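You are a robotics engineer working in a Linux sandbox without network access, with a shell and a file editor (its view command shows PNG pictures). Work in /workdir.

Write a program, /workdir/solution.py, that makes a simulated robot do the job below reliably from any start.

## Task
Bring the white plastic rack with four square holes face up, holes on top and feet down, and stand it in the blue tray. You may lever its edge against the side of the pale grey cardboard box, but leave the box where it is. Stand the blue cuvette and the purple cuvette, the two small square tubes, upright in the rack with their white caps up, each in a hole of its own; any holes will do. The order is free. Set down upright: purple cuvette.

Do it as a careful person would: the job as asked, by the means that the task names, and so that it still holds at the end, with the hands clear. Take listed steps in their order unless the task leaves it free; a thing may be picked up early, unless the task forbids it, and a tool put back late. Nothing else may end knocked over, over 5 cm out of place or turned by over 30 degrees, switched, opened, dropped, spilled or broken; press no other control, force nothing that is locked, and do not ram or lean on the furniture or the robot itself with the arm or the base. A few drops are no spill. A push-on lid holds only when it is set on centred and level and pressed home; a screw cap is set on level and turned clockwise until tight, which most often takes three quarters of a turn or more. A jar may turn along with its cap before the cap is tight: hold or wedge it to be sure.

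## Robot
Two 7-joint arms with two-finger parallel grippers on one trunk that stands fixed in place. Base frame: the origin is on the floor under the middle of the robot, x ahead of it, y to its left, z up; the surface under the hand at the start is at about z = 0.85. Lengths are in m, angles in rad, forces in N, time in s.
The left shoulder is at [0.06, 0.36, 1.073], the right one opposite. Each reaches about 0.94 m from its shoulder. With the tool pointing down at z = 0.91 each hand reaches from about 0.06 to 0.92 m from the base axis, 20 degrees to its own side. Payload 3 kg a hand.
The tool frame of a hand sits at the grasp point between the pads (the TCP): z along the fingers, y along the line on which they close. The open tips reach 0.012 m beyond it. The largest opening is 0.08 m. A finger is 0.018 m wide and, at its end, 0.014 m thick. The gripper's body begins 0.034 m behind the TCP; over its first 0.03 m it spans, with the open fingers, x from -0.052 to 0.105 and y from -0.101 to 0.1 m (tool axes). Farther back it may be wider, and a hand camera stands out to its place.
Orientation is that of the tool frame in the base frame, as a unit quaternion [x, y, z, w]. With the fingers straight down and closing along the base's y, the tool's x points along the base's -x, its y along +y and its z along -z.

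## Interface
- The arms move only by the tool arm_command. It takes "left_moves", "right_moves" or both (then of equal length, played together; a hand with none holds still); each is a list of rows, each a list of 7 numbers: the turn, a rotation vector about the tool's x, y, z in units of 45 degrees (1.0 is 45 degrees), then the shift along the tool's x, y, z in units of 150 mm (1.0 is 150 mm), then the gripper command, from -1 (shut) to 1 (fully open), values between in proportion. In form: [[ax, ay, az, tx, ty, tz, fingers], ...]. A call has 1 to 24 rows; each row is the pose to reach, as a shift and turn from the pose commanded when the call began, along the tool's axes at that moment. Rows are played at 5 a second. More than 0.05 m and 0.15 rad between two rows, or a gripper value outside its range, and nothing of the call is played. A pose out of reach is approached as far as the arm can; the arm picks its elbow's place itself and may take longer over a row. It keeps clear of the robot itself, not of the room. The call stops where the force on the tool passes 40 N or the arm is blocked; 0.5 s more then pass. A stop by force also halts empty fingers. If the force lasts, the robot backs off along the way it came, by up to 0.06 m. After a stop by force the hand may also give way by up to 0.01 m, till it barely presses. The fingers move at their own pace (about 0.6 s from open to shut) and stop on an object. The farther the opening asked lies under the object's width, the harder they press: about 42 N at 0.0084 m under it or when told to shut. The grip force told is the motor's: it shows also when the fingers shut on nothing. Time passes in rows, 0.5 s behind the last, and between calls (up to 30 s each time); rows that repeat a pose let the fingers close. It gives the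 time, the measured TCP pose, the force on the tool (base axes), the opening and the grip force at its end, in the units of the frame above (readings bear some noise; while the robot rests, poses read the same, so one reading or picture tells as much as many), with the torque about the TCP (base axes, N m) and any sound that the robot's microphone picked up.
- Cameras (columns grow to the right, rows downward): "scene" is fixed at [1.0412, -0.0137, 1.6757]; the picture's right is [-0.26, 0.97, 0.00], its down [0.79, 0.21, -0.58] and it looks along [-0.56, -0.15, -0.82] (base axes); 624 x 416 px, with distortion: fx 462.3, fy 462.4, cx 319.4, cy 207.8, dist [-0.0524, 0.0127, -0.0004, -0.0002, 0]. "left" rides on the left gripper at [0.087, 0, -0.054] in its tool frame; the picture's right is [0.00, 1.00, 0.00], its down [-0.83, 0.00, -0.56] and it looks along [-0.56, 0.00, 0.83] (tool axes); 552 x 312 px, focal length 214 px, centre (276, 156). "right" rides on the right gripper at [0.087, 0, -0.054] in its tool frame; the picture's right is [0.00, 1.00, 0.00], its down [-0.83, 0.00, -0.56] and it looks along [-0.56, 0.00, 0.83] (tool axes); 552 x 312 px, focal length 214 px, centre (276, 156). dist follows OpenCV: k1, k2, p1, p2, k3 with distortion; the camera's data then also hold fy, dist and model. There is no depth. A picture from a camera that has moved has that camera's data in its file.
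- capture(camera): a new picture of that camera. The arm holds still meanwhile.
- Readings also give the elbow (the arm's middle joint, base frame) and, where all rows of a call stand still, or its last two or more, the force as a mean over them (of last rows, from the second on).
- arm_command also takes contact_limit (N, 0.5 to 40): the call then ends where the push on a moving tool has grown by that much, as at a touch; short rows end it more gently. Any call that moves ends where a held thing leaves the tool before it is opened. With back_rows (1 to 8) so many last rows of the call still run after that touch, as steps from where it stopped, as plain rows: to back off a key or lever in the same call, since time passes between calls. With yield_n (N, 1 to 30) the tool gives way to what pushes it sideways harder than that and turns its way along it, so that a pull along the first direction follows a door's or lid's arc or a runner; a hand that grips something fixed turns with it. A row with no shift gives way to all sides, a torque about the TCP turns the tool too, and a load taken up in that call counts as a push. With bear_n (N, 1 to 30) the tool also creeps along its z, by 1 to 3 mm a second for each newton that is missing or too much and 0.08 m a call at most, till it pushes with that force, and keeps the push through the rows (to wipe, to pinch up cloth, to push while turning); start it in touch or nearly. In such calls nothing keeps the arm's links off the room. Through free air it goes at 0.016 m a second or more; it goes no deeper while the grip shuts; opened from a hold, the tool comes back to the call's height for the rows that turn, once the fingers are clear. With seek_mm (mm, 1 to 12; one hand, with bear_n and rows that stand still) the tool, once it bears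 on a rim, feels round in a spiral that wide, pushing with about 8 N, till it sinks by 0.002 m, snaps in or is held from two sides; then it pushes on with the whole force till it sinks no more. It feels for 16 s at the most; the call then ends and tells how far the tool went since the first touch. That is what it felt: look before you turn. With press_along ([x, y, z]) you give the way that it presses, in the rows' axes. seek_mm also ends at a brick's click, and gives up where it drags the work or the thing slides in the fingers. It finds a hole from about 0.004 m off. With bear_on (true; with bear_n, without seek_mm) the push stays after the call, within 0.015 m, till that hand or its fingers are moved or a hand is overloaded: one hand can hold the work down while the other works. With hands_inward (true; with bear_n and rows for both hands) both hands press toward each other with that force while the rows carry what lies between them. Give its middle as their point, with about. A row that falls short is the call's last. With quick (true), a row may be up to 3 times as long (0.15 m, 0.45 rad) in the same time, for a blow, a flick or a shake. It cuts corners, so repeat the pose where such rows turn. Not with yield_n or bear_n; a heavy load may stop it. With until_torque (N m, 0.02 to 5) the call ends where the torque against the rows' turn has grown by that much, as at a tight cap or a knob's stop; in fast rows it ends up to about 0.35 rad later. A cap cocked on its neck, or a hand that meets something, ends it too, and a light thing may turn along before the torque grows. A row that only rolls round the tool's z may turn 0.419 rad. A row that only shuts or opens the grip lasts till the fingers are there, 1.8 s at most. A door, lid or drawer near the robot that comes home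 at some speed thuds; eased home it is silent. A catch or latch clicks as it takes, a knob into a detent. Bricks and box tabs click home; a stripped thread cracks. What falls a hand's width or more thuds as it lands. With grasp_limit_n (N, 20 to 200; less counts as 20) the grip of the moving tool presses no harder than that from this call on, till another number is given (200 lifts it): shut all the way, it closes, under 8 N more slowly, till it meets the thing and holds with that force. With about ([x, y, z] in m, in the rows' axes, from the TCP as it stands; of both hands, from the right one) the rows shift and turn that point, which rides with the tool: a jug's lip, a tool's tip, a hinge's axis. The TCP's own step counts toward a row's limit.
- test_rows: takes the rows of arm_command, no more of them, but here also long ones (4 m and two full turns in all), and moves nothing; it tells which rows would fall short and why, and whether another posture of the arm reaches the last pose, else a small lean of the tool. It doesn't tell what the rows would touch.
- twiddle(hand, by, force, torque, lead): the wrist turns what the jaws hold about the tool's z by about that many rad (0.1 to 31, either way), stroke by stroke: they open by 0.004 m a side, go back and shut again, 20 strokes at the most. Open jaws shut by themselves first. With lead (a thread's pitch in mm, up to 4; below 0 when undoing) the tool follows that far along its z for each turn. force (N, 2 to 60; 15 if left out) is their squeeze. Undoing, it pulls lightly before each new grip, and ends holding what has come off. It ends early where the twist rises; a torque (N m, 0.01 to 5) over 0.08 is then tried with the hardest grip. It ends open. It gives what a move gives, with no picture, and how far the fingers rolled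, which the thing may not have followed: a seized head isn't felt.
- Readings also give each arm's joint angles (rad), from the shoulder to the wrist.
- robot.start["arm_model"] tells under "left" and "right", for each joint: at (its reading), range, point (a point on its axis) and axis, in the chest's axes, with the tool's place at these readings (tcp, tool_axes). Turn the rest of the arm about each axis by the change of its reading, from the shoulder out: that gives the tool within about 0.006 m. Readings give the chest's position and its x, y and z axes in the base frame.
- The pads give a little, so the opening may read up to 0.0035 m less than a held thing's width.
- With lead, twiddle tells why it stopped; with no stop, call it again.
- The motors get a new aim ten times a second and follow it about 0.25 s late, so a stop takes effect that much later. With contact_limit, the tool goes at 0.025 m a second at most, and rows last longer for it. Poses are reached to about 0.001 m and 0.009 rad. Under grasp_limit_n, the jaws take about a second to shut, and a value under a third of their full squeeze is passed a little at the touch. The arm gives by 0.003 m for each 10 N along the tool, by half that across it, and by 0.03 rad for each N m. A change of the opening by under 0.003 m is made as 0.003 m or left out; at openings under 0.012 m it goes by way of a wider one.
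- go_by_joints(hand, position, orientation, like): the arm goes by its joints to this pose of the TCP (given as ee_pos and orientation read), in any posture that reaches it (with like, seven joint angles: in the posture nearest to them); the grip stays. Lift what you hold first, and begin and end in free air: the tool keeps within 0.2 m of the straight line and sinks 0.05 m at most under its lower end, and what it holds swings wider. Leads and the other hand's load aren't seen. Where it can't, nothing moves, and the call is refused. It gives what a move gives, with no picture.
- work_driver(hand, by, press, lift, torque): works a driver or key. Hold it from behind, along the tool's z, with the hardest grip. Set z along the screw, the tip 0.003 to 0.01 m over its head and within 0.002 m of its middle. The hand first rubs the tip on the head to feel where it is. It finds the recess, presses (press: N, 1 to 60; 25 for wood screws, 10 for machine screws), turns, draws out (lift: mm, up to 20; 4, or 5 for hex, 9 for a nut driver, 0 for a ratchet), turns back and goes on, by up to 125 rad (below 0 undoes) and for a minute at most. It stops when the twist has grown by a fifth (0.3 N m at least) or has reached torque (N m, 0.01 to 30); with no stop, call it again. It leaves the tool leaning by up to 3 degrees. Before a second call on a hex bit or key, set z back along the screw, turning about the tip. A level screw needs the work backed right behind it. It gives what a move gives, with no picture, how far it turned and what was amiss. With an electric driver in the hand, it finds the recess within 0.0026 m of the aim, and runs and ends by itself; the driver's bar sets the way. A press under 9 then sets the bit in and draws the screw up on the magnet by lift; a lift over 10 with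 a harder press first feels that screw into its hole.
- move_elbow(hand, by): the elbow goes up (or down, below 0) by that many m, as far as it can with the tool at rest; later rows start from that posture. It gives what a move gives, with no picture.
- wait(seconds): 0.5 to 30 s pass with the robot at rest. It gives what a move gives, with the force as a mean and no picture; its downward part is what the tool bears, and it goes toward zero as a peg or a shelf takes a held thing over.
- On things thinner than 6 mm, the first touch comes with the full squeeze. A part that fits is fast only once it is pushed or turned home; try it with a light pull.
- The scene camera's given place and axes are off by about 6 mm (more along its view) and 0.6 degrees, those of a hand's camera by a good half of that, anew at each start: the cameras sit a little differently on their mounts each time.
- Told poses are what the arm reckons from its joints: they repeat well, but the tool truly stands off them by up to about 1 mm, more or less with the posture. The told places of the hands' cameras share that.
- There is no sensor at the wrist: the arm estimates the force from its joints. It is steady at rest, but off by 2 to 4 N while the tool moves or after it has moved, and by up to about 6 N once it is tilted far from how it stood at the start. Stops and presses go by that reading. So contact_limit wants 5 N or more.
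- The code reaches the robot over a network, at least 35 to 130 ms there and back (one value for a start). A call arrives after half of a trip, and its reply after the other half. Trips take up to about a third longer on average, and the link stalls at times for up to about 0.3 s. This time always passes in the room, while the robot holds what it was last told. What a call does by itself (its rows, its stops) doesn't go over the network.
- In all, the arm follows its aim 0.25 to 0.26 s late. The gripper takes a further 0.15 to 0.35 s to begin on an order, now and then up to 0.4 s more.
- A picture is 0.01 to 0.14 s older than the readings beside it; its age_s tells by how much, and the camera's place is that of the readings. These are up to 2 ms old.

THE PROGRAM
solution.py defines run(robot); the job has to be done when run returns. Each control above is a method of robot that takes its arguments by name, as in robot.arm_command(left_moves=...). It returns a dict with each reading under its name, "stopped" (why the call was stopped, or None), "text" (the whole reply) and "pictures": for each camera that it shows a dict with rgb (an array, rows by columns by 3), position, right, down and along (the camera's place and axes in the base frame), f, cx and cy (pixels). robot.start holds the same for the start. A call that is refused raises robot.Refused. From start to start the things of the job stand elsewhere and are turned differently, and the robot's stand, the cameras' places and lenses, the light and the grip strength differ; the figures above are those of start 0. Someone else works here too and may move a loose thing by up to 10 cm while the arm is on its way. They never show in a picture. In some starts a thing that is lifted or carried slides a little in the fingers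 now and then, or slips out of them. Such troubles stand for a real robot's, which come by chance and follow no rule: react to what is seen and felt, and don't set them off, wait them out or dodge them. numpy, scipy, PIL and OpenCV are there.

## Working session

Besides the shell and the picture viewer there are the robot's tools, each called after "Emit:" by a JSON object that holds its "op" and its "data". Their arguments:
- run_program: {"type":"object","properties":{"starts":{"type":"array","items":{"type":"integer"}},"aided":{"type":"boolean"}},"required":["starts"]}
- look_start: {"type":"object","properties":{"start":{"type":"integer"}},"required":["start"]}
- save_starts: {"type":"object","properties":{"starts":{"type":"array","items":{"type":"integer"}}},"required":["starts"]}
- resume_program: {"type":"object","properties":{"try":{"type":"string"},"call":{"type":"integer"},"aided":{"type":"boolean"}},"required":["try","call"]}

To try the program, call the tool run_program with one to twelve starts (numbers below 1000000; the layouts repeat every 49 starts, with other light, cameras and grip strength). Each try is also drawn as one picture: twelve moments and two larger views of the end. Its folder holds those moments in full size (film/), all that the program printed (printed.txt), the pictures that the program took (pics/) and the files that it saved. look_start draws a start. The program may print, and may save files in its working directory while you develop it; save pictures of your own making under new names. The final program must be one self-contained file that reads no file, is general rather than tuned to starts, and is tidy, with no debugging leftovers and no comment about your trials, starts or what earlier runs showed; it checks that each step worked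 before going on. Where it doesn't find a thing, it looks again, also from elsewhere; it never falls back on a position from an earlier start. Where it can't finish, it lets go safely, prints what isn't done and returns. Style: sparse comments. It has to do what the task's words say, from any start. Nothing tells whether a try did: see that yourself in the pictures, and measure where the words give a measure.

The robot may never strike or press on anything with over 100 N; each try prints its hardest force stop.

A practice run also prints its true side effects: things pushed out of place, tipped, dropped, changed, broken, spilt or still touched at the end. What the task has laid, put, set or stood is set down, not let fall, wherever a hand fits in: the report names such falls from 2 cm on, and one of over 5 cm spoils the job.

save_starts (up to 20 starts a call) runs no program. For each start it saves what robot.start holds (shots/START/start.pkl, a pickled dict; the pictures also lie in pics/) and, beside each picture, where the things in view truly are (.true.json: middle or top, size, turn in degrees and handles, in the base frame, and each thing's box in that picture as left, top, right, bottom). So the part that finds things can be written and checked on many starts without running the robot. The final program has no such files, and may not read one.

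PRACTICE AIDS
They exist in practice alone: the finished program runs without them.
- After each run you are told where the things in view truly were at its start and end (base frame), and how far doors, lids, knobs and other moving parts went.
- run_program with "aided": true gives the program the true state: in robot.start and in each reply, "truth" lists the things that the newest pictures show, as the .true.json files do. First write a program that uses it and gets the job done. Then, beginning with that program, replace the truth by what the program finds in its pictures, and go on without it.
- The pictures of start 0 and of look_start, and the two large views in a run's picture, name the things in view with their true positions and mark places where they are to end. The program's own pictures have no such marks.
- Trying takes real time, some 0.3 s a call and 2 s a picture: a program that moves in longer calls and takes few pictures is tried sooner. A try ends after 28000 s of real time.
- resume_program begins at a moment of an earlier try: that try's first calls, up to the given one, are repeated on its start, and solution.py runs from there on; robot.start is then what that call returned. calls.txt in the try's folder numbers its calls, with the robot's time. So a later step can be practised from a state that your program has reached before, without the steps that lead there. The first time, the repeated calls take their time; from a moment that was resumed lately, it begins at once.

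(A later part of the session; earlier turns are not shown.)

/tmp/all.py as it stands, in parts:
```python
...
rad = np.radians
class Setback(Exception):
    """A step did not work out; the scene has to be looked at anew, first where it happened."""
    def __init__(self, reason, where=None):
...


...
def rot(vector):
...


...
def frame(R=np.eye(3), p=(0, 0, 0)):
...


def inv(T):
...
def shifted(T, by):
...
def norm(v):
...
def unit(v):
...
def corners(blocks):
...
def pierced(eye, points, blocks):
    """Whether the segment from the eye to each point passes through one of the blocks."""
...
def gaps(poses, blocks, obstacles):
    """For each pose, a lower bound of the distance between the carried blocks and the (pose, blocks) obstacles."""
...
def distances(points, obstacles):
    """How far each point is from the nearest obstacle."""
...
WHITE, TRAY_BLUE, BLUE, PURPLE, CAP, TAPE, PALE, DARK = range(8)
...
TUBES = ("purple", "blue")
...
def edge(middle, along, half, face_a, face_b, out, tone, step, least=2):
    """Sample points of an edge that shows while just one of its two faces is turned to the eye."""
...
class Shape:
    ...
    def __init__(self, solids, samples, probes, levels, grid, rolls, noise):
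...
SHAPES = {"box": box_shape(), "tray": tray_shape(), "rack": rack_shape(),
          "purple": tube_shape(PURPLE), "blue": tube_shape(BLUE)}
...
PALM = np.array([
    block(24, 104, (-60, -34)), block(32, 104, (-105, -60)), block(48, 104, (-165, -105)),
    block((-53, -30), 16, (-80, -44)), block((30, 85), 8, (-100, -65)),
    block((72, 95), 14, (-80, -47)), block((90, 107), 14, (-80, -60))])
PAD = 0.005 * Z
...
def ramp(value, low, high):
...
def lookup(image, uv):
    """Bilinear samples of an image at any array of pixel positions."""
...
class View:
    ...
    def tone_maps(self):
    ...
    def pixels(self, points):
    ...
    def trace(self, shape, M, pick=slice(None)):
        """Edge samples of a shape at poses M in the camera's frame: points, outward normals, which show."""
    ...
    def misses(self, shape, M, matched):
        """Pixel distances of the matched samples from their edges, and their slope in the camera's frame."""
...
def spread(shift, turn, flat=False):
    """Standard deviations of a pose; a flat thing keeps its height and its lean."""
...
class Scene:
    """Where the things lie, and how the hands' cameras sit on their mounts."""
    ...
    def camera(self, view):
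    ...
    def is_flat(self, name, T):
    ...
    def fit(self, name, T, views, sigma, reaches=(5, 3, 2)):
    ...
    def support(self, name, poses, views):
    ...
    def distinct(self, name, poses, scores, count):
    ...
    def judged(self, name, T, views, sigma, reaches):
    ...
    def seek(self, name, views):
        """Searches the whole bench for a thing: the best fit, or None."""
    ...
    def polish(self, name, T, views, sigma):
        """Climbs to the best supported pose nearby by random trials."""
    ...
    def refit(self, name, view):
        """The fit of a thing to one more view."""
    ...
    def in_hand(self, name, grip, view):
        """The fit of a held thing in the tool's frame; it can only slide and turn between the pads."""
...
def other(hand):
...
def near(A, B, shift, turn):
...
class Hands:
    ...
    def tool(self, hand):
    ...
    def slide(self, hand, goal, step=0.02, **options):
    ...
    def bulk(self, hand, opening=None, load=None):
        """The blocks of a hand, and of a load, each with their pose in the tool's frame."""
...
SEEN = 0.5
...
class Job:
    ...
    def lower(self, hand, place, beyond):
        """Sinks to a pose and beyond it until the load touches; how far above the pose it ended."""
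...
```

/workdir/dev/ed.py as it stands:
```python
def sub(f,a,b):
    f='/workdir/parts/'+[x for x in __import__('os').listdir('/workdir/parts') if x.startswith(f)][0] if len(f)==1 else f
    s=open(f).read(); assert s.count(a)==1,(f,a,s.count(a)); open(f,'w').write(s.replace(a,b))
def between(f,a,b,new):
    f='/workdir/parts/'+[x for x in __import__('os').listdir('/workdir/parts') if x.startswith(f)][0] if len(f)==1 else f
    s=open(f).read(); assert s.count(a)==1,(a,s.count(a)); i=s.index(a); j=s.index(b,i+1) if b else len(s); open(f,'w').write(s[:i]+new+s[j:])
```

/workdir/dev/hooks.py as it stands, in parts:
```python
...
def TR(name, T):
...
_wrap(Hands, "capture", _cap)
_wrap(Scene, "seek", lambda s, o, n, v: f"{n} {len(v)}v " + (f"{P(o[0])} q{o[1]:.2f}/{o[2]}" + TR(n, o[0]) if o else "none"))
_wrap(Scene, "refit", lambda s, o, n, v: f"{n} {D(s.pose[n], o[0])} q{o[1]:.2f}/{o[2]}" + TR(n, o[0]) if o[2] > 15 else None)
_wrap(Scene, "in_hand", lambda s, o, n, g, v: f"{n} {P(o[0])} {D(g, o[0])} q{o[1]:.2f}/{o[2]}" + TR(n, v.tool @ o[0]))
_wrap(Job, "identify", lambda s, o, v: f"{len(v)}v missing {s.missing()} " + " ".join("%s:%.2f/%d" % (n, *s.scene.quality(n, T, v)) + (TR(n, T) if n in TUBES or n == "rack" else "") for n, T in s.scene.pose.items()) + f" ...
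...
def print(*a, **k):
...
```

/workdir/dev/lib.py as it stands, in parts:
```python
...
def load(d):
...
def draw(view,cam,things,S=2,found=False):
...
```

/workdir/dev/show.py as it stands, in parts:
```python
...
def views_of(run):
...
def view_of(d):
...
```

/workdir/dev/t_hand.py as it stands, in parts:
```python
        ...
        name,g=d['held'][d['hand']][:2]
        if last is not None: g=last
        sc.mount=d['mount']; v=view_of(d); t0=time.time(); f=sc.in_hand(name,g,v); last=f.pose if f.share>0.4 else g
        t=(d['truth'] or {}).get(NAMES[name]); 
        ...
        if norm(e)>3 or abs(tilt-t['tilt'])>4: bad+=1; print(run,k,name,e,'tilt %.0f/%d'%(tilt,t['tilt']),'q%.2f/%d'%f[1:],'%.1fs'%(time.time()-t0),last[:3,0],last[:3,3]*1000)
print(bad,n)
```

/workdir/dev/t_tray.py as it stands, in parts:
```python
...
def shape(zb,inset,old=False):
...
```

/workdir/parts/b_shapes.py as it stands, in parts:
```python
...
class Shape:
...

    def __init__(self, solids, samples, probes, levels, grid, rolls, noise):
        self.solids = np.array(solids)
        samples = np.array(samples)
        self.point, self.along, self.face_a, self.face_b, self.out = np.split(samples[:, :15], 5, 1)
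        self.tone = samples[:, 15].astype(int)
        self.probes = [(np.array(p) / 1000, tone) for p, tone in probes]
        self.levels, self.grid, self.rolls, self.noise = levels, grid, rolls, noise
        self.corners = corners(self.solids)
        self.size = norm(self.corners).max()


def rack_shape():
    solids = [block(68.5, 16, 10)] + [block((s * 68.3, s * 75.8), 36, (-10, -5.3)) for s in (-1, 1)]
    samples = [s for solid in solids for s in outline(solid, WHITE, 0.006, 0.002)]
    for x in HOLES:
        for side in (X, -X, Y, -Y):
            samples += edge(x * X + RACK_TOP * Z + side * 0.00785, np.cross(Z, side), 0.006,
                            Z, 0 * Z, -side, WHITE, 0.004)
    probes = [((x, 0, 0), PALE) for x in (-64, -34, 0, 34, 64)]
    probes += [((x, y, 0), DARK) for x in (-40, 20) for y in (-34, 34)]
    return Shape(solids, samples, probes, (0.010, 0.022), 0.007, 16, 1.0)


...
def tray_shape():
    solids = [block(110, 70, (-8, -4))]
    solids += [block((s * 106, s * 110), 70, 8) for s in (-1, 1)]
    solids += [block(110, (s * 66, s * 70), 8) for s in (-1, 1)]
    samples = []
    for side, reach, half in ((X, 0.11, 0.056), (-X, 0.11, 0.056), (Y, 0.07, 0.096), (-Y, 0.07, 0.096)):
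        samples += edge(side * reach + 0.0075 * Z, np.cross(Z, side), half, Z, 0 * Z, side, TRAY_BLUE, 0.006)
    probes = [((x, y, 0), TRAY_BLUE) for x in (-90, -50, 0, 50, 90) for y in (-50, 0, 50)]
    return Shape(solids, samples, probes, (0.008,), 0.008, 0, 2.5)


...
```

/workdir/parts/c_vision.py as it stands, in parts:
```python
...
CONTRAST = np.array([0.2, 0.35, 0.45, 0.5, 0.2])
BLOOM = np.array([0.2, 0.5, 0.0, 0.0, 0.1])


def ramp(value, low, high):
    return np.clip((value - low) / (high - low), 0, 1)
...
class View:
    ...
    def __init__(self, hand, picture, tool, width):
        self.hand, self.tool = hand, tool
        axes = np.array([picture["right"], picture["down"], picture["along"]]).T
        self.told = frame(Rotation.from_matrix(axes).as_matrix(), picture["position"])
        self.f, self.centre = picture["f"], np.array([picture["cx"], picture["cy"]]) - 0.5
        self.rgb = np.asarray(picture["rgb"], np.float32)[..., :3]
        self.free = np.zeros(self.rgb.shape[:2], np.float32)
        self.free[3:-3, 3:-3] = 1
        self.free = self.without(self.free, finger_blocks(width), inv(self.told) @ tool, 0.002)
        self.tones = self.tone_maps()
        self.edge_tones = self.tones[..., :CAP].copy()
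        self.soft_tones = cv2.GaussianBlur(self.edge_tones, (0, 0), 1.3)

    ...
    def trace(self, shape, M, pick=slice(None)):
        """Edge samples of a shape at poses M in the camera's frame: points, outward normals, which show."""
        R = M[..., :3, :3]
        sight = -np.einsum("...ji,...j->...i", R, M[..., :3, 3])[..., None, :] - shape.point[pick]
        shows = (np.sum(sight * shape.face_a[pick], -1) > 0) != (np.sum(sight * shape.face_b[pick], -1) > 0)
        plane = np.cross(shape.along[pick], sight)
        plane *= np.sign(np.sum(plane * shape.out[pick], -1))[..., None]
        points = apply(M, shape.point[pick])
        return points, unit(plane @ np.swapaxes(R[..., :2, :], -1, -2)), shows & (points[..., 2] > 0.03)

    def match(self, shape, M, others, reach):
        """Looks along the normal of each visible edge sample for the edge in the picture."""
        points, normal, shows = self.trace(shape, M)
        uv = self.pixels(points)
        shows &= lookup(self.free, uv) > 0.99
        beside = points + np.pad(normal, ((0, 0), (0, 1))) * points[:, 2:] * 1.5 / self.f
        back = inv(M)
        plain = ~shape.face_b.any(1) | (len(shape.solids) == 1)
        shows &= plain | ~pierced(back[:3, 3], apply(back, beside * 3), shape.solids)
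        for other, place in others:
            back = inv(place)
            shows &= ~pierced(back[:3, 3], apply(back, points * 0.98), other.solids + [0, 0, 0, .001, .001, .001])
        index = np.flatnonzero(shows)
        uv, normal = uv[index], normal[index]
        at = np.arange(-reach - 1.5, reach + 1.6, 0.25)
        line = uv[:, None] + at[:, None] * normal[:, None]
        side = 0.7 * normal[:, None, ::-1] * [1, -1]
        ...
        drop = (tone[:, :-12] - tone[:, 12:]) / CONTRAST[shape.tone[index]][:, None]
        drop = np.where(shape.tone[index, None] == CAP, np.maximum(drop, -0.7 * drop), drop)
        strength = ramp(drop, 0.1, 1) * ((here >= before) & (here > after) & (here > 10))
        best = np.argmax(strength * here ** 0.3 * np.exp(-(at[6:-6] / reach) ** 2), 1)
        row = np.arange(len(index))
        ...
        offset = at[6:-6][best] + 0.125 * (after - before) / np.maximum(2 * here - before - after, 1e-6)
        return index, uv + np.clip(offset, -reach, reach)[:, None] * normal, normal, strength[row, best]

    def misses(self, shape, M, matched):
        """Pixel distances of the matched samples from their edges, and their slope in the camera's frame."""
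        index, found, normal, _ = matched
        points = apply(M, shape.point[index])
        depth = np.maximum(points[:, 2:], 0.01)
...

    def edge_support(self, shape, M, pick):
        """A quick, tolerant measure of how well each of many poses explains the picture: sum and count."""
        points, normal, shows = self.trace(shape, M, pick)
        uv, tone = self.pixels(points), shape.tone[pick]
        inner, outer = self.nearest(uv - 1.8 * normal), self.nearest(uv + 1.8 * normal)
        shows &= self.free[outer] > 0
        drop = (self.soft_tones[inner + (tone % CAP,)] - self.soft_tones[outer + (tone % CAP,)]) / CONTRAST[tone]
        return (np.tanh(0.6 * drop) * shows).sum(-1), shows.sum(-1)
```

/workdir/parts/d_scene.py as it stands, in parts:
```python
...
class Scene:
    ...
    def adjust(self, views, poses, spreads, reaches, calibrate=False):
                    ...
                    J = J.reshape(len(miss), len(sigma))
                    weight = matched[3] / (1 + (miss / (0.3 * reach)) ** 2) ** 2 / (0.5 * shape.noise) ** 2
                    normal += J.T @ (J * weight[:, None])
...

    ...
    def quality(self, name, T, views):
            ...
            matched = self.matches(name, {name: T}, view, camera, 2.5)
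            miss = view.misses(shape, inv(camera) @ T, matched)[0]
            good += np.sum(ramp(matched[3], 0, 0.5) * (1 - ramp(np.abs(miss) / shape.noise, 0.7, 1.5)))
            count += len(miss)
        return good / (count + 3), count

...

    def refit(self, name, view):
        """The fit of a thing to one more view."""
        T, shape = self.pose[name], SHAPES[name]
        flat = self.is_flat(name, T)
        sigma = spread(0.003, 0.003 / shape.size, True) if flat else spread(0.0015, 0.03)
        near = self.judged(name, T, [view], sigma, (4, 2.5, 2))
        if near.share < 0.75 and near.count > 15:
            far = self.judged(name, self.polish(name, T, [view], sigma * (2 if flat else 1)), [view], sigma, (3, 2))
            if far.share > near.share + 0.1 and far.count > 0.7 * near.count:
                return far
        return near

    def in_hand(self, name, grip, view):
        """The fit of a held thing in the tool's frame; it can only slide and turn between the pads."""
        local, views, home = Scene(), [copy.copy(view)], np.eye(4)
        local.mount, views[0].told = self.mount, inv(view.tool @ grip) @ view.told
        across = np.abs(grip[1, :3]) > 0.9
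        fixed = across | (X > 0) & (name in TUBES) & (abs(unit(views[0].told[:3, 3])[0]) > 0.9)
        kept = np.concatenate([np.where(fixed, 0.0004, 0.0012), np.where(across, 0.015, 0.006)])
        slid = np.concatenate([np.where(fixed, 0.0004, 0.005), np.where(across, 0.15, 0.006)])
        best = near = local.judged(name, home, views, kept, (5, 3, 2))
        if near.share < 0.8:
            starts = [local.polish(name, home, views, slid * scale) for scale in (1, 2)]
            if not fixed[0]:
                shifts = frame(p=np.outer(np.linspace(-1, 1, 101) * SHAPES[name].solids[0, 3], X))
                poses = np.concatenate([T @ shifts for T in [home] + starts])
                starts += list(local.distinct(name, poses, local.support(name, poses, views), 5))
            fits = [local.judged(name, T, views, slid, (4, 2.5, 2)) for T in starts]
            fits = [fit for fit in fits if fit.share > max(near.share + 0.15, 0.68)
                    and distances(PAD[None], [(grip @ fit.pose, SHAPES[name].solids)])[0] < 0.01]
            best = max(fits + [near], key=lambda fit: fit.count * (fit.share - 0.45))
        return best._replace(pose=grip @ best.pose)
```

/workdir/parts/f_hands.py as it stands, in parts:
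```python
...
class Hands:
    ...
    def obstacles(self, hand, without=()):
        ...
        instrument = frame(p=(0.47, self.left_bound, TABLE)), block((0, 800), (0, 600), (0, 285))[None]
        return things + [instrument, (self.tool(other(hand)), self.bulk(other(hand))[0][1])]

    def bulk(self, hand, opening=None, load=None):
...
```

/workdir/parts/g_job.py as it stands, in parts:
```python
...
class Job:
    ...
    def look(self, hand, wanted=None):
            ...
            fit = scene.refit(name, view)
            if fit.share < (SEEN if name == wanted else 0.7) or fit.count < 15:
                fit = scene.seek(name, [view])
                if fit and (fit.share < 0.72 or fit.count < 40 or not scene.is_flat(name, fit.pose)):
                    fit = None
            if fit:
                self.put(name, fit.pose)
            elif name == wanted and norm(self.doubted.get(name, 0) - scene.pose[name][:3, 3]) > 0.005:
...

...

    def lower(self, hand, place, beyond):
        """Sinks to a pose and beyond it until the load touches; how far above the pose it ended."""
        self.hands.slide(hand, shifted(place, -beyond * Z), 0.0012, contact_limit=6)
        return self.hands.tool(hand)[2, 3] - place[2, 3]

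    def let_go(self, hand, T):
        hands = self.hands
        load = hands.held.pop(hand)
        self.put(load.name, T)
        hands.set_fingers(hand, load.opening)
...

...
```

```bash
cd /workdir; export OMP_NUM_THREADS=1; cat > /tmp/e.py <<'E'
exec(open('dev/ed.py').read())
sub('b','''        samples += edge(side * reach + 0.0075 * Z, np.cross(Z, side), half, Z, 0 * Z, side, TRAY_BLUE, 0.006)
''','''        for end, height in ((Z, 0.0075), (-Z, -0.0052)):
            samples += edge(side * reach + height * Z, np.cross(Z, side), half, end, side, side + end, TRAY_BLUE, 0.006)
''')
sub('b','def __init__(self, solids, samples, probes, levels, grid, rolls, noise):','def __init__(self, solids, samples, probes, levels, grid, rolls, noise, convex=True):')
sub('b','''        self.corners = corners(self.solids)
''','''        self.inner = ~self.face_b.any(1)
        self.exposed = self.inner | convex
        self.corners = corners(self.solids)
''')
sub('b','0.007, 16, 1.0)','0.007, 16, 1.0, convex=False)')
sub('c','''        plain = ~shape.face_b.any(1) | (len(shape.solids) == 1)
        shows &= plain | ~pierced(''','''        shows &= shape.exposed | ~pierced(''')
sub('c','''        shows = (np.sum(sight * shape.face_a[pick], -1) > 0) != (np.sum(sight * shape.face_b[pick], -1) > 0)
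''','''        grazing = 0.15 * norm(sight) * shape.inner[pick]
        shows = (np.sum(sight * shape.face_a[pick], -1) > grazing) != (np.sum(sight * shape.face_b[pick], -1) > 0)
''')
sub('c','''        self.tones = self.tone_maps()
''','''        self.backlit = False
        self.tones = self.tone_maps()
''')
sub('c','''        drop = np.where(shape.tone[index, None] == CAP, np.maximum(drop, -0.7 * drop), drop)
''','''        drop = np.where((shape.tone[index, None] == CAP) | self.backlit, np.maximum(drop, -0.7 * drop), drop)
''')
sub('c','''        return (np.tanh(0.6 * drop) * shows)''','''        drop = np.abs(drop) if self.backlit else drop
        return (np.tanh(0.6 * drop) * shows)''')
sub('d','''        across = np.abs(grip[1, :3]) > 0.9
''','''        views[0].backlit = name == "rack"
        across = np.abs(grip[1, :3]) > 0.9
''')
sub('d','''                    and distances(PAD[None], [(grip @ fit.pose, SHAPES[name].solids)])[0] < 0.01]''',
'''                    and distances(PAD[None], [(grip @ fit.pose, SHAPES[name].solids)])[0] < 0.01
                    and gaps(grip @ fit.pose, SHAPES[name].solids, [(home, PALM)]) > -0.004]''')
E
python3 /tmp/e.py; python3 dev/t_hand.py 009_start7 | cut -c1-150 & python3 dev/t_hand.py 009_start38 | cut -c1-150 | tail -20; wait
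```

```text
009_start7 88 rack [-38.1  41.1  -6.4] tilt 158/170 q0.91/73 0.2s [ 0.9  0.  -0.4] [-54.9  -2.1  10.2]
009_start7 92 rack [  2.3 -14.4  54. ] tilt 90/78 q0.91/73 0.0s [ 0.9  0.  -0.4] [-54.8  -2.1  10.3]
009_start7 96 rack [  2.5 -14.4  53.7] tilt 90/79 q0.91/73 0.0s [ 0.9  0.  -0.4] [-54.9  -2.1  10.3]
009_start7 103 rack [  2.3 -15.2 -15.1] tilt 74/79 q0.50/3 0.2s [ 0.9  0.  -0.4] [-54.9  -2.1  10.3]
009_start7 106 rack [  2.4  14.6 -15.3] tilt 164/11 q0.50/3 0.2s [ 0.9  0.  -0.4] [-54.5  -2.1  10.9]
009_start7 110 rack [  2.9  14.5 -15.8] tilt 164/12 q0.50/3 0.2s [ 0.9  0.  -0.4] [-54.7  -2.1  10.7]
009_start7 155 blue [ 2.4  0.2 -1.8] tilt 2/4 q0.76/28 0.1s [-0.  0. -1.] [-2.5 -0.2 15.8]
009_start7 235 purple [-0.3 -0.2 -2.8] tilt 1/7 q0.66/25 0.1s [ 0.  0. -1.] [-1.3 -0.4 15. ]
009_start7 238 purple [-0.4  0.  -2.5] tilt 1/8 q0.68/27 0.1s [ 0. -0. -1.] [-1.5 -0.1 15.4]
9 30
009_start38 204 rack [  6.5 -15.9  -9.2] tilt 107/91 q0.71/39 0.2s [ 0.9 -0.  -0.4] [  6.7  -0.6 -13.8]
009_start38 207 rack [-7.4 -3.1 17. ] tilt 159/175 q0.60/39 0.2s [ 0.9 -0.  -0.4] [  6.7  -0.6 -13.8]
009_start38 210 rack [-0.9 -7.5 17. ] tilt 159/174 q0.00/0 0.2s [ 0.9 -0.  -0.4] [  6.7  -0.6 -13.8]
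009_start38 213 rack [ 5.7 -5.2 17.9] tilt 159/175 q0.00/0 0.2s [ 0.9 -0.  -0.4] [  6.7  -0.6 -13.8]
009_start38 217 rack [  0.5 -16.6  -7. ] tilt 107/92 q0.71/39 0.2s [ 0.9  0.  -0.4] [  5.6  -0.4 -13.3]
5 73
```

```bash
cd /workdir; export OMP_NUM_THREADS=1; cat > /tmp/d.py <<'E'
exec(open('/workdir/dev/show.py').read().split("if __name__")[0])
np.set_printoptions(precision=2,suppress=True,linewidth=200)
ims=[]
for run,k,k0 in (('009_start7',88,65),('009_start38',204,48),('009_start7',106,106)):
    D,_=views_of(run); d=D[k]; g=D[k0]['held'][d['hand']][1]; sc=Scene(); sc.mount=d['mount']; v=view_of(d)
    f=sc.in_hand('rack',g,v); v.backlit=True
    loc=Scene(); loc.mount=sc.mount
    n=loc.judged('rack',d['tool']@g,[v],spread(0.001,0.01),(5,3,2))
    print(run,k,'near',n[1:],'best',f[1:],f.pose[:3,3]*1000,f.pose[:3,0])
    for T in (n.pose,d['tool']@f.pose): ims.append(draw(v,sc.camera(v),{'rack':T},1))
cv2.imwrite('/tmp/m.png',np.hstack([np.vstack(ims[i:i+2]) for i in (0,2,4)]))
E
python3 /tmp/d.py
```

```text
009_start7 88 near (np.float64(0.7995755418226567), 56) best (np.float64(0.794546162527627), 56) [-0.44  0.49  5.03] [ 0.99 -0.   -0.17]
009_start38 204 near (np.float64(0.549377037640861), 47) best (np.float64(0.7144635607721885), 40) [  3.69   0.12 -12.61] [ 0.93  0.   -0.36]
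009_start7 106 near (np.float64(0.14465717986089704), 96) best (np.float64(0.14414384459385163), 96) [-0.45 -0.28  5.42] [-0.99  0.    0.11]
```

View /tmp/m.png

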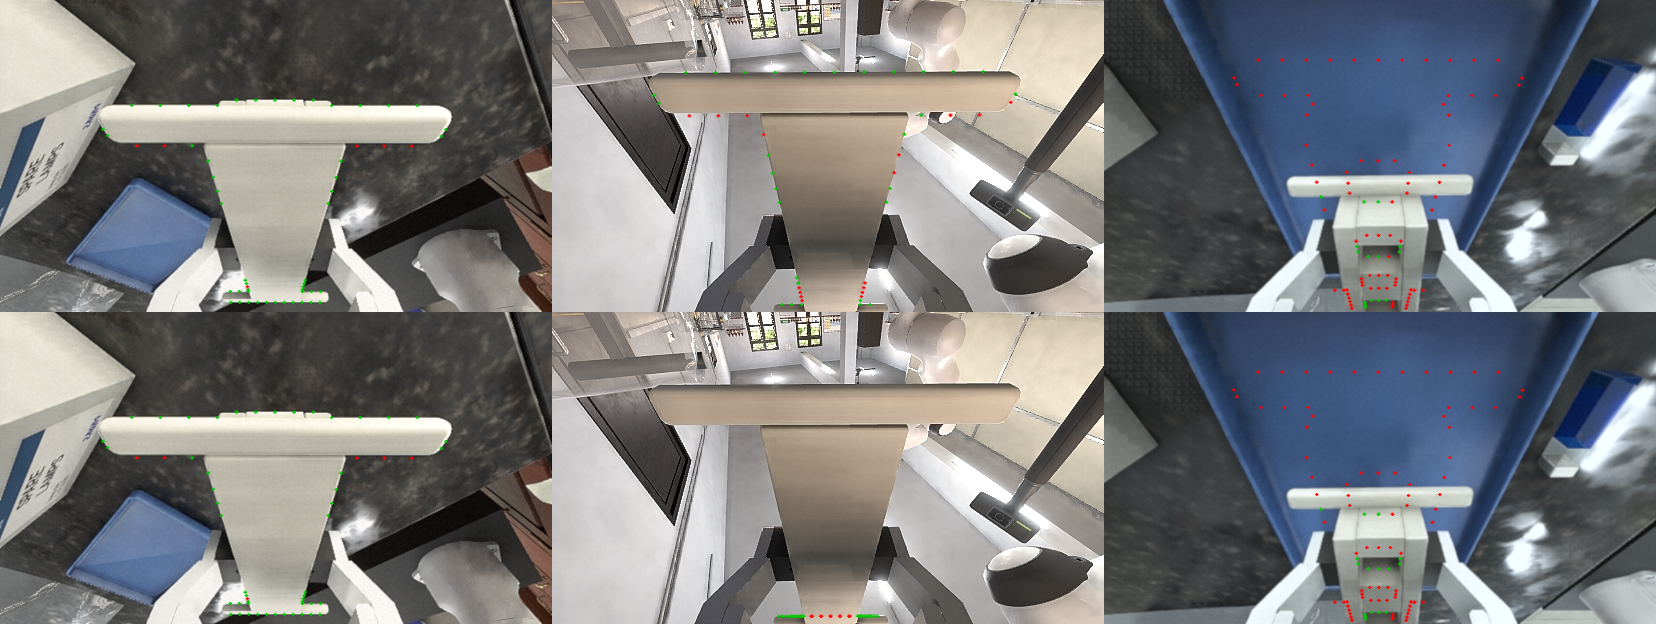

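```bash
cd /workdir; export OMP_NUM_THREADS=1; cat > /tmp/e.py <<'E'
exec(open('dev/ed.py').read())
sub('c','''points, outward normals, which show."""''','''points, outward normals and weights,
        which are low for edges seen end-on and zero for those turned away."""''')
sub('c','''        return points, unit(plane @ np.swapaxes(R[..., :2, :], -1, -2)), shows & (points[..., 2] > 0.03)
''','''        weight = ramp(norm(plane) / norm(sight), 0.1, 0.45) * shows * (points[..., 2] > 0.03)
        return points, unit(plane @ np.swapaxes(R[..., :2, :], -1, -2)), weight
''')
sub('c','''        points, normal, shows = self.trace(shape, M)
        uv = self.pixels(points)
        shows &= lookup(self.free, uv) > 0.99
''','''        points, normal, weight = self.trace(shape, M)
        uv = self.pixels(points)
        shows = (weight > 0) & (lookup(self.free, uv) > 0.99)
''')
sub('c','''        return index, uv + np.clip(offset, -reach, reach)[:, None] * normal, normal, strength[row, best]
''','''        found = uv + np.clip(offset, -reach, reach)[:, None] * normal
        return Match(index, found, normal, strength[row, best], weight[index])
''')
sub('c','''        index, found, normal, _ = matched
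''','''        index, found, normal = matched[:3]
''')
sub('c','''BLOOM = np.array([0.2, 0.5, 0.0, 0.0, 0.1])
''','''BLOOM = np.array([0.2, 0.5, 0.0, 0.0, 0.1])

Match = namedtuple("Match", "index found normal strength weight")
''')
sub('c','''        points, normal, shows = self.trace(shape, M, pick)
''','''        points, normal, weight = self.trace(shape, M, pick)
''')
sub('c','''        shows &= self.free[outer] > 0
''','''        weight = weight * self.free[outer]
''')
sub('c','''(np.tanh(0.6 * drop) * shows).sum(-1), shows.sum(-1)''','''(np.tanh(0.6 * drop) * weight).sum(-1), weight.sum(-1)''')
sub('d','weight = matched[3] /','weight = matched.strength /')
sub('d','''            miss = view.misses(shape, inv(camera) @ T, matched)[0]
            good += np.sum(ramp(matched[3], 0, 0.5) * (1 - ramp(np.abs(miss) / shape.noise, 0.7, 1.5)))
            count += len(miss)
''','''            miss, points, _ = view.misses(shape, inv(camera) @ T, matched)
            miss = np.abs(miss) / shape.noise * np.minimum(points[:, 2] / 0.11, 1)
            good += matched.weight @ (ramp(matched.strength, 0, 0.5) * (1 - ramp(miss, 0.7, 1.5)))
            count += matched.weight.sum()
''')
between('d','        if near.share < 0.8:\n','        return best._replace','''        if near.share < 0.8:
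            starts = [local.polish(name, home, views, slid * scale) for scale in (1, 2)]
            if not fixed[0]:
                pivots = frame(p=PAD) @ frame(rot(np.outer(rad(np.arange(-40, 41, 2)), Y))) @ frame(p=-PAD)
                shifts = frame(p=np.outer(np.linspace(-1, 1, 91) * SHAPES[name].solids[0, 3], X))
                poses = (inv(grip) @ pivots[:, None] @ grip @ shifts).reshape(-1, 4, 4)
                rough = local.distinct(name, poses, local.support(name, poses, views), 5)
                starts += list(rough) + [local.polish(name, T, views, slid * 0.4) for T in rough]
            fits = [local.judged(name, T, views, slid, (4, 2.5, 2)) for T in starts]
            fits = [fit for fit in fits if fit.share > max(near.share + 0.15, 0.62) and fit.count > 0.3 * near.count
                    and distances(PAD[None], [(grip @ fit.pose, SHAPES[name].solids)])[0] < 0.01]
            best = max(fits + [near], key=lambda fit: fit.count * (fit.share - 0.4))
''')
sub('/workdir/dev/t_hand.py',"        if last is not None: g=last\n","        if last is not None and hand==d['hand']: g=last\n        hand=d['hand']\n")
sub('/workdir/dev/t_hand.py',"n+=1\n","n+=1; Q.append(f.share)\n")
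sub('/workdir/dev/t_hand.py',"bad=n=0","bad=n=0; Q=[]")
sub('/workdir/dev/t_hand.py',"print(bad,n)","print(bad,n,np.percentile(Q,[2,10,50])*100)")
sub('/workdir/dev/hooks.py','q{o[1]:.2f}/{o[2]}" + TR(n, o[0]) if o else','q{o[1]:.2f}/{o[2]:.0f}" + TR(n, o[0]) if o else')
sub('/workdir/dev/hooks.py','q{o[1]:.2f}/{o[2]}" + TR(n, o[0]) if o[2]','q{o[1]:.2f}/{o[2]:.0f}" + TR(n, o[0]) if o[2]')
sub('/workdir/dev/hooks.py','q{o[1]:.2f}/{o[2]}" + TR(n, v.tool','q{o[1]:.2f}/{o[2]:.0f}" + TR(n, v.tool')
E
python3 /tmp/e.py; (python3 dev/t_hand.py 009_start7 009_start38 009_start6 009_start13 | cut -c1-150 >/tmp/a.txt) & python3 dev/t_hand.py 007_start0 008_start1 008_start2 008_start3 008_start4 008_start5 | cut -c1-150 | tail -20; wait; cat /tmp/a.txt
```

```text
007_start0 166 purple [-0.7  0.   4.6] tilt 52/89 q0.84/32 0.4s [-0.8  0.  -0.6] [17.7 -1.  28.6]
007_start0 267 purple [-8.5 -0.  16. ] tilt 28/89 q0.67/32 0.1s [ 0.2 -0.  -1. ] [-11.1  -0.4  32.2]
008_start1 142 purple [-0.4  5.7  1.2] tilt 14/0 q0.73/8 0.1s [ 0.8  0.  -0.6] [-13.4  -0.3  24.4]
008_start2 194 purple [ 0.7  0.7 18.9] tilt 89/89 q0.69/10 0.1s [ 0.9  0.  -0.4] [-24.    0.9   0.8]
008_start2 197 purple [ 8.8 17.2  1. ] tilt 1/0 q0.01/10 0.1s [ 0.9  0.  -0.4] [-24.    0.9   0.8]
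008_start2 199 purple [ 8.7 16.5  1.5] tilt 0/0 q0.00/10 0.1s [ 0.9  0.  -0.4] [-24.    0.9   0.8]
008_start3 120 purple [-0.2 -2.4  9.8] tilt 84/89 q0.67/6 0.1s [ 0.9 -0.  -0.5] [-21.2  -0.8   9.6]
008_start4 142 purple [-0.4 -6.1 -1.5] tilt 9/1 q0.70/7 0.1s [ 0.8 -0.  -0.6] [-15.2   0.1  23.3]
008_start4 144 purple [-1.  -5.6 -1.3] tilt 10/1 q0.70/7 0.1s [ 0.8 -0.  -0.6] [-15.1   0.1  23.4]
008_start4 147 purple [-0.1 -5.5 -1. ] tilt 10/1 q0.70/7 0.1s [ 0.8 -0.  -0.6] [-15.    0.1  23.5]
008_start4 150 purple [-0.7 -6.  -1.5] tilt 10/0 q0.70/7 0.1s [ 0.8 -0.  -0.6] [-15.1   0.1  23.2]
008_start4 156 purple [-1.   0.  -5.1] tilt 55/65 q0.49/7 0.1s [ 0.8 -0.  -0.6] [-15.5   0.1  22.8]
008_start4 166 purple [-2.8 -6.7 -0.3] tilt 12/1 q0.70/7 0.1s [ 0.8 -0.  -0.6] [-14.1   1.7  23.7]
008_start4 169 purple [-1.8 -6.2 -0.8] tilt 12/0 q0.70/7 0.1s [ 0.8 -0.  -0.6] [-14.1   1.7  23.7]
008_start5 138 purple [-0.2 -6.1 -0.9] tilt 90/89 q0.78/10 0.1s [ 0.9  0.  -0.4] [-15.4  -0.4  18.8]
008_start5 141 purple [-0.5  0.3 -4.1] tilt 1/0 q0.80/12 0.1s [ 0.9  0.  -0.4] [-15.5  -0.6  18.7]
008_start5 143 purple [-0.5  0.5 -3.9] tilt 1/2 q0.76/14 0.1s [ 0.9  0.  -0.4] [-15.5  -0.8  18.5]
17 148 [28.  55.6 79.4]
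0 141 [56.4 64.7 82.1]
```

```bash
cd /workdir; export OMP_NUM_THREADS=1; cat > /tmp/e.py <<'E'
exec(open('dev/ed.py').read())
sub('c','''        weight = ramp(norm(plane) / norm(sight), 0.1, 0.45) * shows * (points[..., 2] > 0.03)
''','''        weight = np.maximum(ramp(norm(plane) / norm(sight), 0.1, 0.45), shape.exposed[pick])
        weight *= shows & (points[..., 2] > 0.03)
''')
sub('c','''which are low for edges seen end-on and zero for those turned away''','''which are low for the rack's edges seen end-on and zero for edges turned away''')
E
python3 /tmp/e.py; (python3 dev/t_hand.py 009_start7 009_start38 009_start6 009_start13 | cut -c1-150 >/tmp/a.txt) & python3 dev/t_hand.py 007_start0 008_start1 008_start2 008_start3 008_start4 008_start5 | cut -c1-150 | tail -20; wait; cat /tmp/a.txt
```

```text
007_start0 166 purple [-0.7  0.   4.6] tilt 52/89 q0.84/32 0.4s [-0.8  0.  -0.6] [17.7 -1.  28.6]
007_start0 267 purple [-8.  -0.2 16.3] tilt 28/89 q0.70/30 0.1s [ 0.2  0.  -1. ] [-10.7  -0.3  31.8]
008_start2 194 purple [ 1.  -1.3 18.4] tilt 88/89 q0.69/10 0.1s [ 0.9  0.  -0.5] [-23.6  -1.1   1.2]
008_start2 197 purple [7.4 8.8 1.8] tilt 8/0 q0.69/19 0.1s [ 0.8  0.  -0.5] [-19.9  -2.1   7.6]
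008_start2 199 purple [7.  7.7 2.3] tilt 7/0 q0.69/19 0.1s [ 0.8  0.  -0.5] [-19.6  -2.1   8. ]
008_start4 142 purple [-0.4 -6.1 -1.5] tilt 9/1 q0.70/7 0.1s [ 0.8 -0.  -0.6] [-15.2   0.1  23.3]
008_start4 144 purple [-1.  -5.6 -1.3] tilt 10/1 q0.70/7 0.1s [ 0.8 -0.  -0.6] [-15.1   0.1  23.4]
008_start4 147 purple [-0.1 -5.5 -1. ] tilt 10/1 q0.70/7 0.1s [ 0.8 -0.  -0.6] [-15.    0.1  23.5]
008_start4 150 purple [-0.7 -6.  -1.5] tilt 10/0 q0.70/7 0.1s [ 0.8 -0.  -0.6] [-15.1   0.1  23.2]
008_start4 156 purple [-1.   0.  -5.1] tilt 55/65 q0.49/7 0.1s [ 0.8 -0.  -0.6] [-15.5   0.1  22.8]
008_start4 166 purple [-2.8 -6.7 -0.3] tilt 12/1 q0.70/7 0.1s [ 0.8 -0.  -0.6] [-14.1   1.7  23.7]
008_start4 169 purple [-1.8 -6.2 -0.8] tilt 12/0 q0.70/7 0.1s [ 0.8 -0.  -0.6] [-14.1   1.7  23.7]
008_start5 138 purple [-0.2 -6.1 -0.9] tilt 90/89 q0.83/22 0.0s [ 0.9  0.  -0.4] [-15.4  -0.4  18.8]
008_start5 141 purple [-0.5  0.3 -4.1] tilt 1/0 q0.88/23 0.0s [ 0.9  0.  -0.4] [-15.5  -0.6  18.7]
008_start5 143 purple [-0.5  0.5 -3.9] tilt 1/2 q0.84/25 0.0s [ 0.9  0.  -0.4] [-15.5  -0.8  18.5]
15 148 [29.2 62.4 79.4]
0 141 [58.4 65.5 82. ]
```

```bash
cd /workdir; export OMP_NUM_THREADS=1; grep in_hand runs/008_start4/log.txt | sed -n '/purple/p' | head -4 | cut -c1-170;  grep -E "in_hand|PRINT" runs/008_start2/log.txt | grep -E "c19|c20" | cut -c1-170; python3 - <<'E'
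import pickle
for r in ('008_start4','008_start2','008_start3'):
    d,_=pickle.load(open(f'/workdir/runs/{r}/dump.pkl','rb')); print([(x['n'],round(x['width']*1000,1)) for x in d if 110<x['n']<200 and x['held']])
E
C=226,160,326,300,3m; python3 dev/show.py /tmp/m.png 5 008_start4 142,$C 144,$C 008_start2 194,$C 197,$C 008_start3 120,$C
```

```text
 129.1 c111 in_hand purple (-21.3 0.0 21.3|x 0.90 -0.00 -0.44 z -0.00 1.00 -0.00) d[-4.5  0.   3.6] r[-0.2  1.6  0.1] q0.32/11 ERR[ 0.1 -6.2 -1.1] tilt90 
 134.2 c114 in_hand purple (-14.3 -1.4 16.3|x 0.90 0.01 -0.44 z -0.00 1.00 0.01) d[ 2.4 -1.4 -1.4] r[0.6 1.1 0.2] q0.77/19 ERR[-1.4 -1.   3.4] tilt1 
 136.0 c117 in_hand purple (-9.2 -1.9 12.2|x 0.89 0.01 -0.45 z -0.02 1.00 -0.00) d[ 5.2 -0.5 -4.2] r[-0.7  0.7  0.7] q0.77/19 ERR[-2.  -2.1  9.6] tilt1 
 137.9 c120 in_hand purple (-9.0 -0.6 12.4|x 0.89 0.01 -0.45 z -0.01 1.00 -0.00) d[0.1 1.3 0.2] r[-0.   0.  -0.1] q0.69/10 ERR[-0.6 -1.7  9.6] tilt1 
 247.7 c194 in_hand purple (-15.5 0.0 17.8|x 0.90 -0.00 -0.43 z 0.00 1.00 0.00) d[-0.  0. -0.] r[ 0.  0. -0.] q0.22/11 ERR[ 0.5 -0.2 -0.1] tilt89 
 252.2 c197 in_hand purple (-15.6 0.0 18.0|x 0.90 0.00 -0.44 z -0.00 1.00 -0.00) d[-0.1  0.   0.2] r[-0.   0.8  0. ] q0.58/9 ERR[0.  0.1 1.2] tilt0 
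 253.3 c199 in_hand purple (-15.1 0.0 18.2|x 0.90 0.00 -0.44 z -0.00 1.00 -0.00) d[0.5 0.  0.2] r[-0.  0.  0.] q0.42/9 ERR[-0.4 -0.9  1.8] tilt0 
[(111, 12.2), (114, 12.2), (117, 12.2), (120, 12.2), (126, 12.2), (131, 12.2), (134, 12.2), (139, 12.2), (142, 12.2), (144, 12.2), (147, 12.2), (150, 12.2), (156, 12.2), (159, 12.2), (163, 12.2), (166, 12.2), (169, 12.2), (184, 12.2), (187, 12.2), (190, 12.2)]
[(111, 12.2), (123, 12.2), (149, 12.2), (194, 12.2), (197, 12.2), (199, 12.2)]
[(120, 12.5), (125, 12.3), (127, 12.3), (142, 12.3), (145, 12.3), (148, 12.3), (152, 12.3)]
```

View /tmp/m.png

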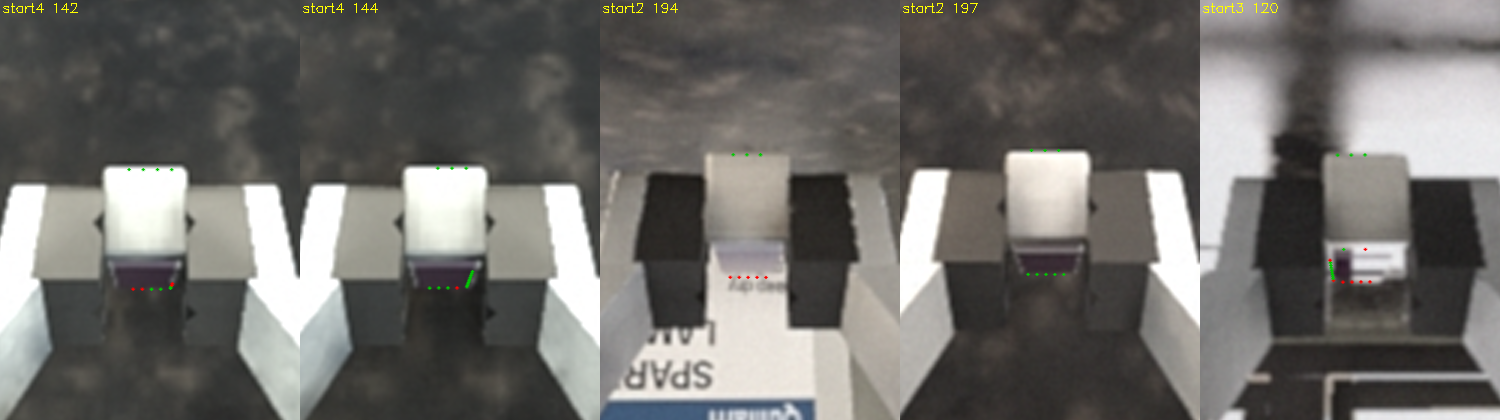

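```bash
cd /workdir; export OMP_NUM_THREADS=1; cat > /tmp/e.py <<'E'
exec(open('dev/ed.py').read())
between('d','    def refit(self, name, view):',None,'''    def refit(self, name, view):
        """The fit of a thing to one more view; the rack is also tried a hole farther on."""
        T, shape = self.pose[name], SHAPES[name]
        flat = self.is_flat(name, T)
        sigma = spread(0.003, 0.003 / shape.size, True) if flat else spread(0.0015, 0.03)
        best = near = self.judged(name, T, [view], sigma, (4, 2.5, 2))
        if near.share < 0.75 and near.count > 15:
            for along in (0, 0.034, -0.034) if name == "rack" else (0,):
                start = self.polish(name, near.pose @ frame(p=along * X), [view], sigma * (2 if flat else 1))
                far = self.judged(name, start, [view], sigma, (3, 2))
                if far.share > best.share + 0.1 and far.count > 0.7 * near.count:
                    best = far
        return best

    def in_hand(self, name, grip, view):
        """The fit of a held thing in the tool's frame; it can only slide and turn between the pads."""
        local, views, home = Scene(), [copy.copy(view)], np.eye(4)
        local.mount, views[0].told = self.mount, inv(view.tool @ grip) @ view.told
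        views[0].backlit = name == "rack"
        across = np.abs(grip[1, :3]) > 0.9
        end_on = name in TUBES and abs(unit(views[0].told[:3, 3])[0]) > 0.9
        kept = np.concatenate([np.where(across | (X > 0) & end_on, 0.0004, 0.0012), np.where(across, 0.015, 0.006)])
        slid = np.concatenate([np.where(across, 0.0004, 0.005), np.where(across, 0.15, 0.006)])
        best = near = local.judged(name, home, views, kept, (5, 3, 2))
        if near.share < 0.8 and not end_on:
            pivots = frame(p=PAD) @ frame(rot(np.outer(rad(np.arange(-40, 41, 2)), Y))) @ frame(p=-PAD)
            along = np.linspace(-1, 1, 91) * SHAPES[name].solids[0, 3]
            poses = (inv(grip) @ pivots[:, None] @ grip @ frame(p=np.outer(along, Y if across[0] else X))).reshape(-1, 4, 4)
            starts = list(local.distinct(name, poses, local.support(name, poses, views), 5))
            starts += [local.polish(name, T, views, slid * 0.4) for T in starts]
            starts += [local.polish(name, home, views, slid * scale) for scale in (1, 2)]
            fits = [local.judged(name, T, views, slid, (4, 2.5, 2)) for T in starts]
            fits = [fit for fit in fits if fit.share > max(near.share + 0.15, 0.62) and fit.count > 0.3 * near.count
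                    and distances(PAD[None], [(grip @ fit.pose, SHAPES[name].solids)])[0] < 0.01]
            best = max(fits + [near], key=lambda fit: fit.count * (fit.share - 0.4))
        return best._replace(pose=grip @ best.pose)
''')
sub('f','''        return things + [instrument, (self.tool(other(hand)), self.bulk(other(hand))[0][1])]
''','''        gives_way = other(hand) in self.held and self.held[other(hand)].name in without
        return things + [instrument] + ([] if gives_way else [(self.tool(other(hand)), self.bulk(other(hand))[0][1])])
''')
sub('g','''            if fit.share < (SEEN if name == wanted else 0.7) or fit.count < 15:
                fit = scene.seek(name, [view])
                if fit and (fit.share < 0.72 or fit.count < 40 or not scene.is_flat(name, fit.pose)):
                    fit = None
            if fit:
''','''            if fit.share < 0.7 or fit.count < 15:
                found = scene.seek(name, [view])
                if found and found.share > max(0.72, fit.share + 0.1) and found.count > 40 and scene.is_flat(name, found.pose):
                    fit = found
            if fit.share > (SEEN if name == wanted else 0.7) and fit.count >= 15:
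''')
between('g','    def lower(self, hand, place, beyond):','    def let_go','''    def lower(self, hand, place, beyond):
        """Sinks to a pose and beyond it until the load touches; how far above the pose it ended."""
        hands, goal = self.hands, shifted(place, -beyond * Z)
        touched = hands.slide(hand, goal, 0.0012, contact_limit=6)
        if not touched and not near(hands.tool(hand), goal, 0.003, 0.05):
            raise Setback("the hand falls short of its goal")
        return hands.tool(hand)[2, 3] - place[2, 3]

''')
E
python3 /tmp/e.py;  (python3 dev/t_hand.py 009_start7 009_start38 009_start6 009_start13 | cut -c1-150 >/tmp/a.txt) & python3 dev/t_hand.py 007_start0 008_start1 008_start2 008_start3 008_start4 008_start5 | cut -c1-150 | tail -20; wait; cat /tmp/a.txt; grep -E "c51[0-5]" runs/009_start38/log.txt | cut -c1-420
```

```text
007_start0 68 blue [ 0.3 -0.3 -3.5] tilt 2/3 q0.61/17 0.0s [ 0.9  0.  -0.4] [-15.9  -0.1  18.1]
007_start0 166 purple [-3.4 -0.5  9.4] tilt 41/89 q0.72/32 0.4s [-0.7  0.  -0.8] [20.5 -0.9 23.8]
007_start0 267 purple [-7.5 -0.5 35.3] tilt 90/89 q0.07/8 0.0s [ 1.   0.  -0.3] [-15.2  -0.   13.2]
008_start5 33 rack [ 1.8  0.8 36.2] tilt 62/61 q0.19/71 0.8s [-0.9 -0.  -0.3] [0.3 0.  5.3]
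008_start5 36 rack [-33.7   4.9   1.2] tilt 2/2 q0.84/70 0.8s [-0.9  0.  -0.3] [57.3 -1.8 42.1]
008_start5 40 rack [-32.6   4.6   0.5] tilt 2/2 q0.85/70 0.0s [-1.   0.  -0.3] [58.1 -1.2 39.5]
008_start5 138 purple [-0.2 -6.1 -0.9] tilt 90/89 q0.83/22 0.0s [ 0.9  0.  -0.4] [-15.4  -0.4  18.8]
008_start5 141 purple [-0.5  0.3 -4.1] tilt 1/0 q0.88/23 0.0s [ 0.9  0.  -0.4] [-15.5  -0.6  18.7]
008_start5 143 purple [-0.5  0.5 -3.9] tilt 1/2 q0.84/25 0.0s [ 0.9  0.  -0.4] [-15.5  -0.8  18.5]
9 148 [25.8 43.3 79.4]
009_start7 103 rack [  0.1 -14.4  39.9] tilt 90/79 q0.22/88 0.8s [-1.  -0.   0.1] [-0.2 -0.   4.6]
009_start7 235 purple [-0.3 -0.2 -2.8] tilt 1/7 q0.67/25 0.4s [ 0.  0. -1.] [-1.3 -0.4 15. ]
009_start7 241 purple [ 0.1 -0.4  0.4] tilt 13/8 q0.88/34 0.0s [-0.2 -0.  -1. ] [-1.4  0.1 12.1]
3 141 [53.  63.5 82.1]
 416.5 c510 plan_pick left rack at (611.8 -279.4 980.2|x -0.00 0.00 -1.00 z -0.35 0.94 0.00) NONE [1.3s]
 416.5 c510 PRINT Setback: the left hand cannot take the rack
 416.5 c510 PRINT Not done: rack, purple, blue
 416.5 c512    arm_command right {} z0.9804 w0.0320 29.2 [-5.6, 6.6, -0.8] ['stops so far: 1']
 421.2 c513    arm_command right {'contact_limit': 6} z0.9581 w0.0320 29.2 [-5.2, 5.9, 0.3] ['stops so far: 1', "stopped in row 7 (right hand): the force on the tool changed by as much as was asked; the commanded pose now lies on the row's line, as far along as the tool got"]
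 423.2 c514    arm_command right {} z0.9581 w0.0500 0.0 [-5.1, 5.9, 0.0] ['stops so far: 1']
 425.2 c515    arm_command right {} z0.9586 w0.0500 0.1 [-5.8, 8.2, 1.7] ['right hand out of reach, approached as far as the arm can: row 3 (row 3: joint 1 at its end (1 is at the shoulder); short by 0.006 m and 0.0 rad)', 'stops so far: 1']
```

```bash
cd /workdir; export OMP_NUM_THREADS=1; grep -E "in_hand rack" runs/008_start5/log.txt | cut -c1-170; python3 dev/show.py /tmp/m.png 3 008_start5 33m 36m 40m
```

```text
  39.7 c033 in_hand rack (-3.9 -0.6 19.3|x -0.93 0.02 -0.37 z 0.37 0.00 -0.93) d[-4.2 -0.6 14. ] r[ 0.5 -1.4 -0.9] q0.42/88 ERR[14.2  0.3 28.6] tilt61 
  44.8 c036 in_hand rack (-7.2 -0.9 20.3|x -0.95 0.02 -0.32 z 0.32 0.00 -0.95) d[-3.3 -0.3  1. ] r[0.1 2.6 0.1] q0.62/92 ERR[33.4 -6.5 -1.4] tilt2 
  47.5 c040 in_hand rack (-7.1 -0.5 19.8|x -0.96 0.01 -0.29 z 0.29 0.00 -0.96) d[ 0.1  0.3 -0.5] r[-0.1  1.9  0.3] q0.59/93 ERR[34.6 -6.4 -2. ] tilt2 
  80.7 c067 in_hand rack (0.4 -0.6 5.1|x -1.00 -0.00 -0.01 z 0.01 -0.00 -1.00) d[ 0.8 -0.6  0.2] r[-0.1 -0.3  0.1] q0.80/89 ERR[ 0.3 -0.  -0.4] tilt5 
  82.0 c070 in_hand rack (-0.1 -0.7 5.6|x -1.00 0.00 -0.01 z 0.01 -0.00 -1.00) d[-0.5 -0.1  0.5] r[-0.   0.  -0.1] q0.81/90 ERR[ 1.3 -0.8 -1.1] tilt0 
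  83.1 c072 in_hand rack (0.8 -0.9 5.3|x -1.00 -0.00 -0.01 z 0.01 -0.00 -1.00) d[ 0.9 -0.2 -0.3] r[-0.1  0.   0.2] q0.78/90 ERR[ 0.3 -0.1 -0.7] tilt0 
```

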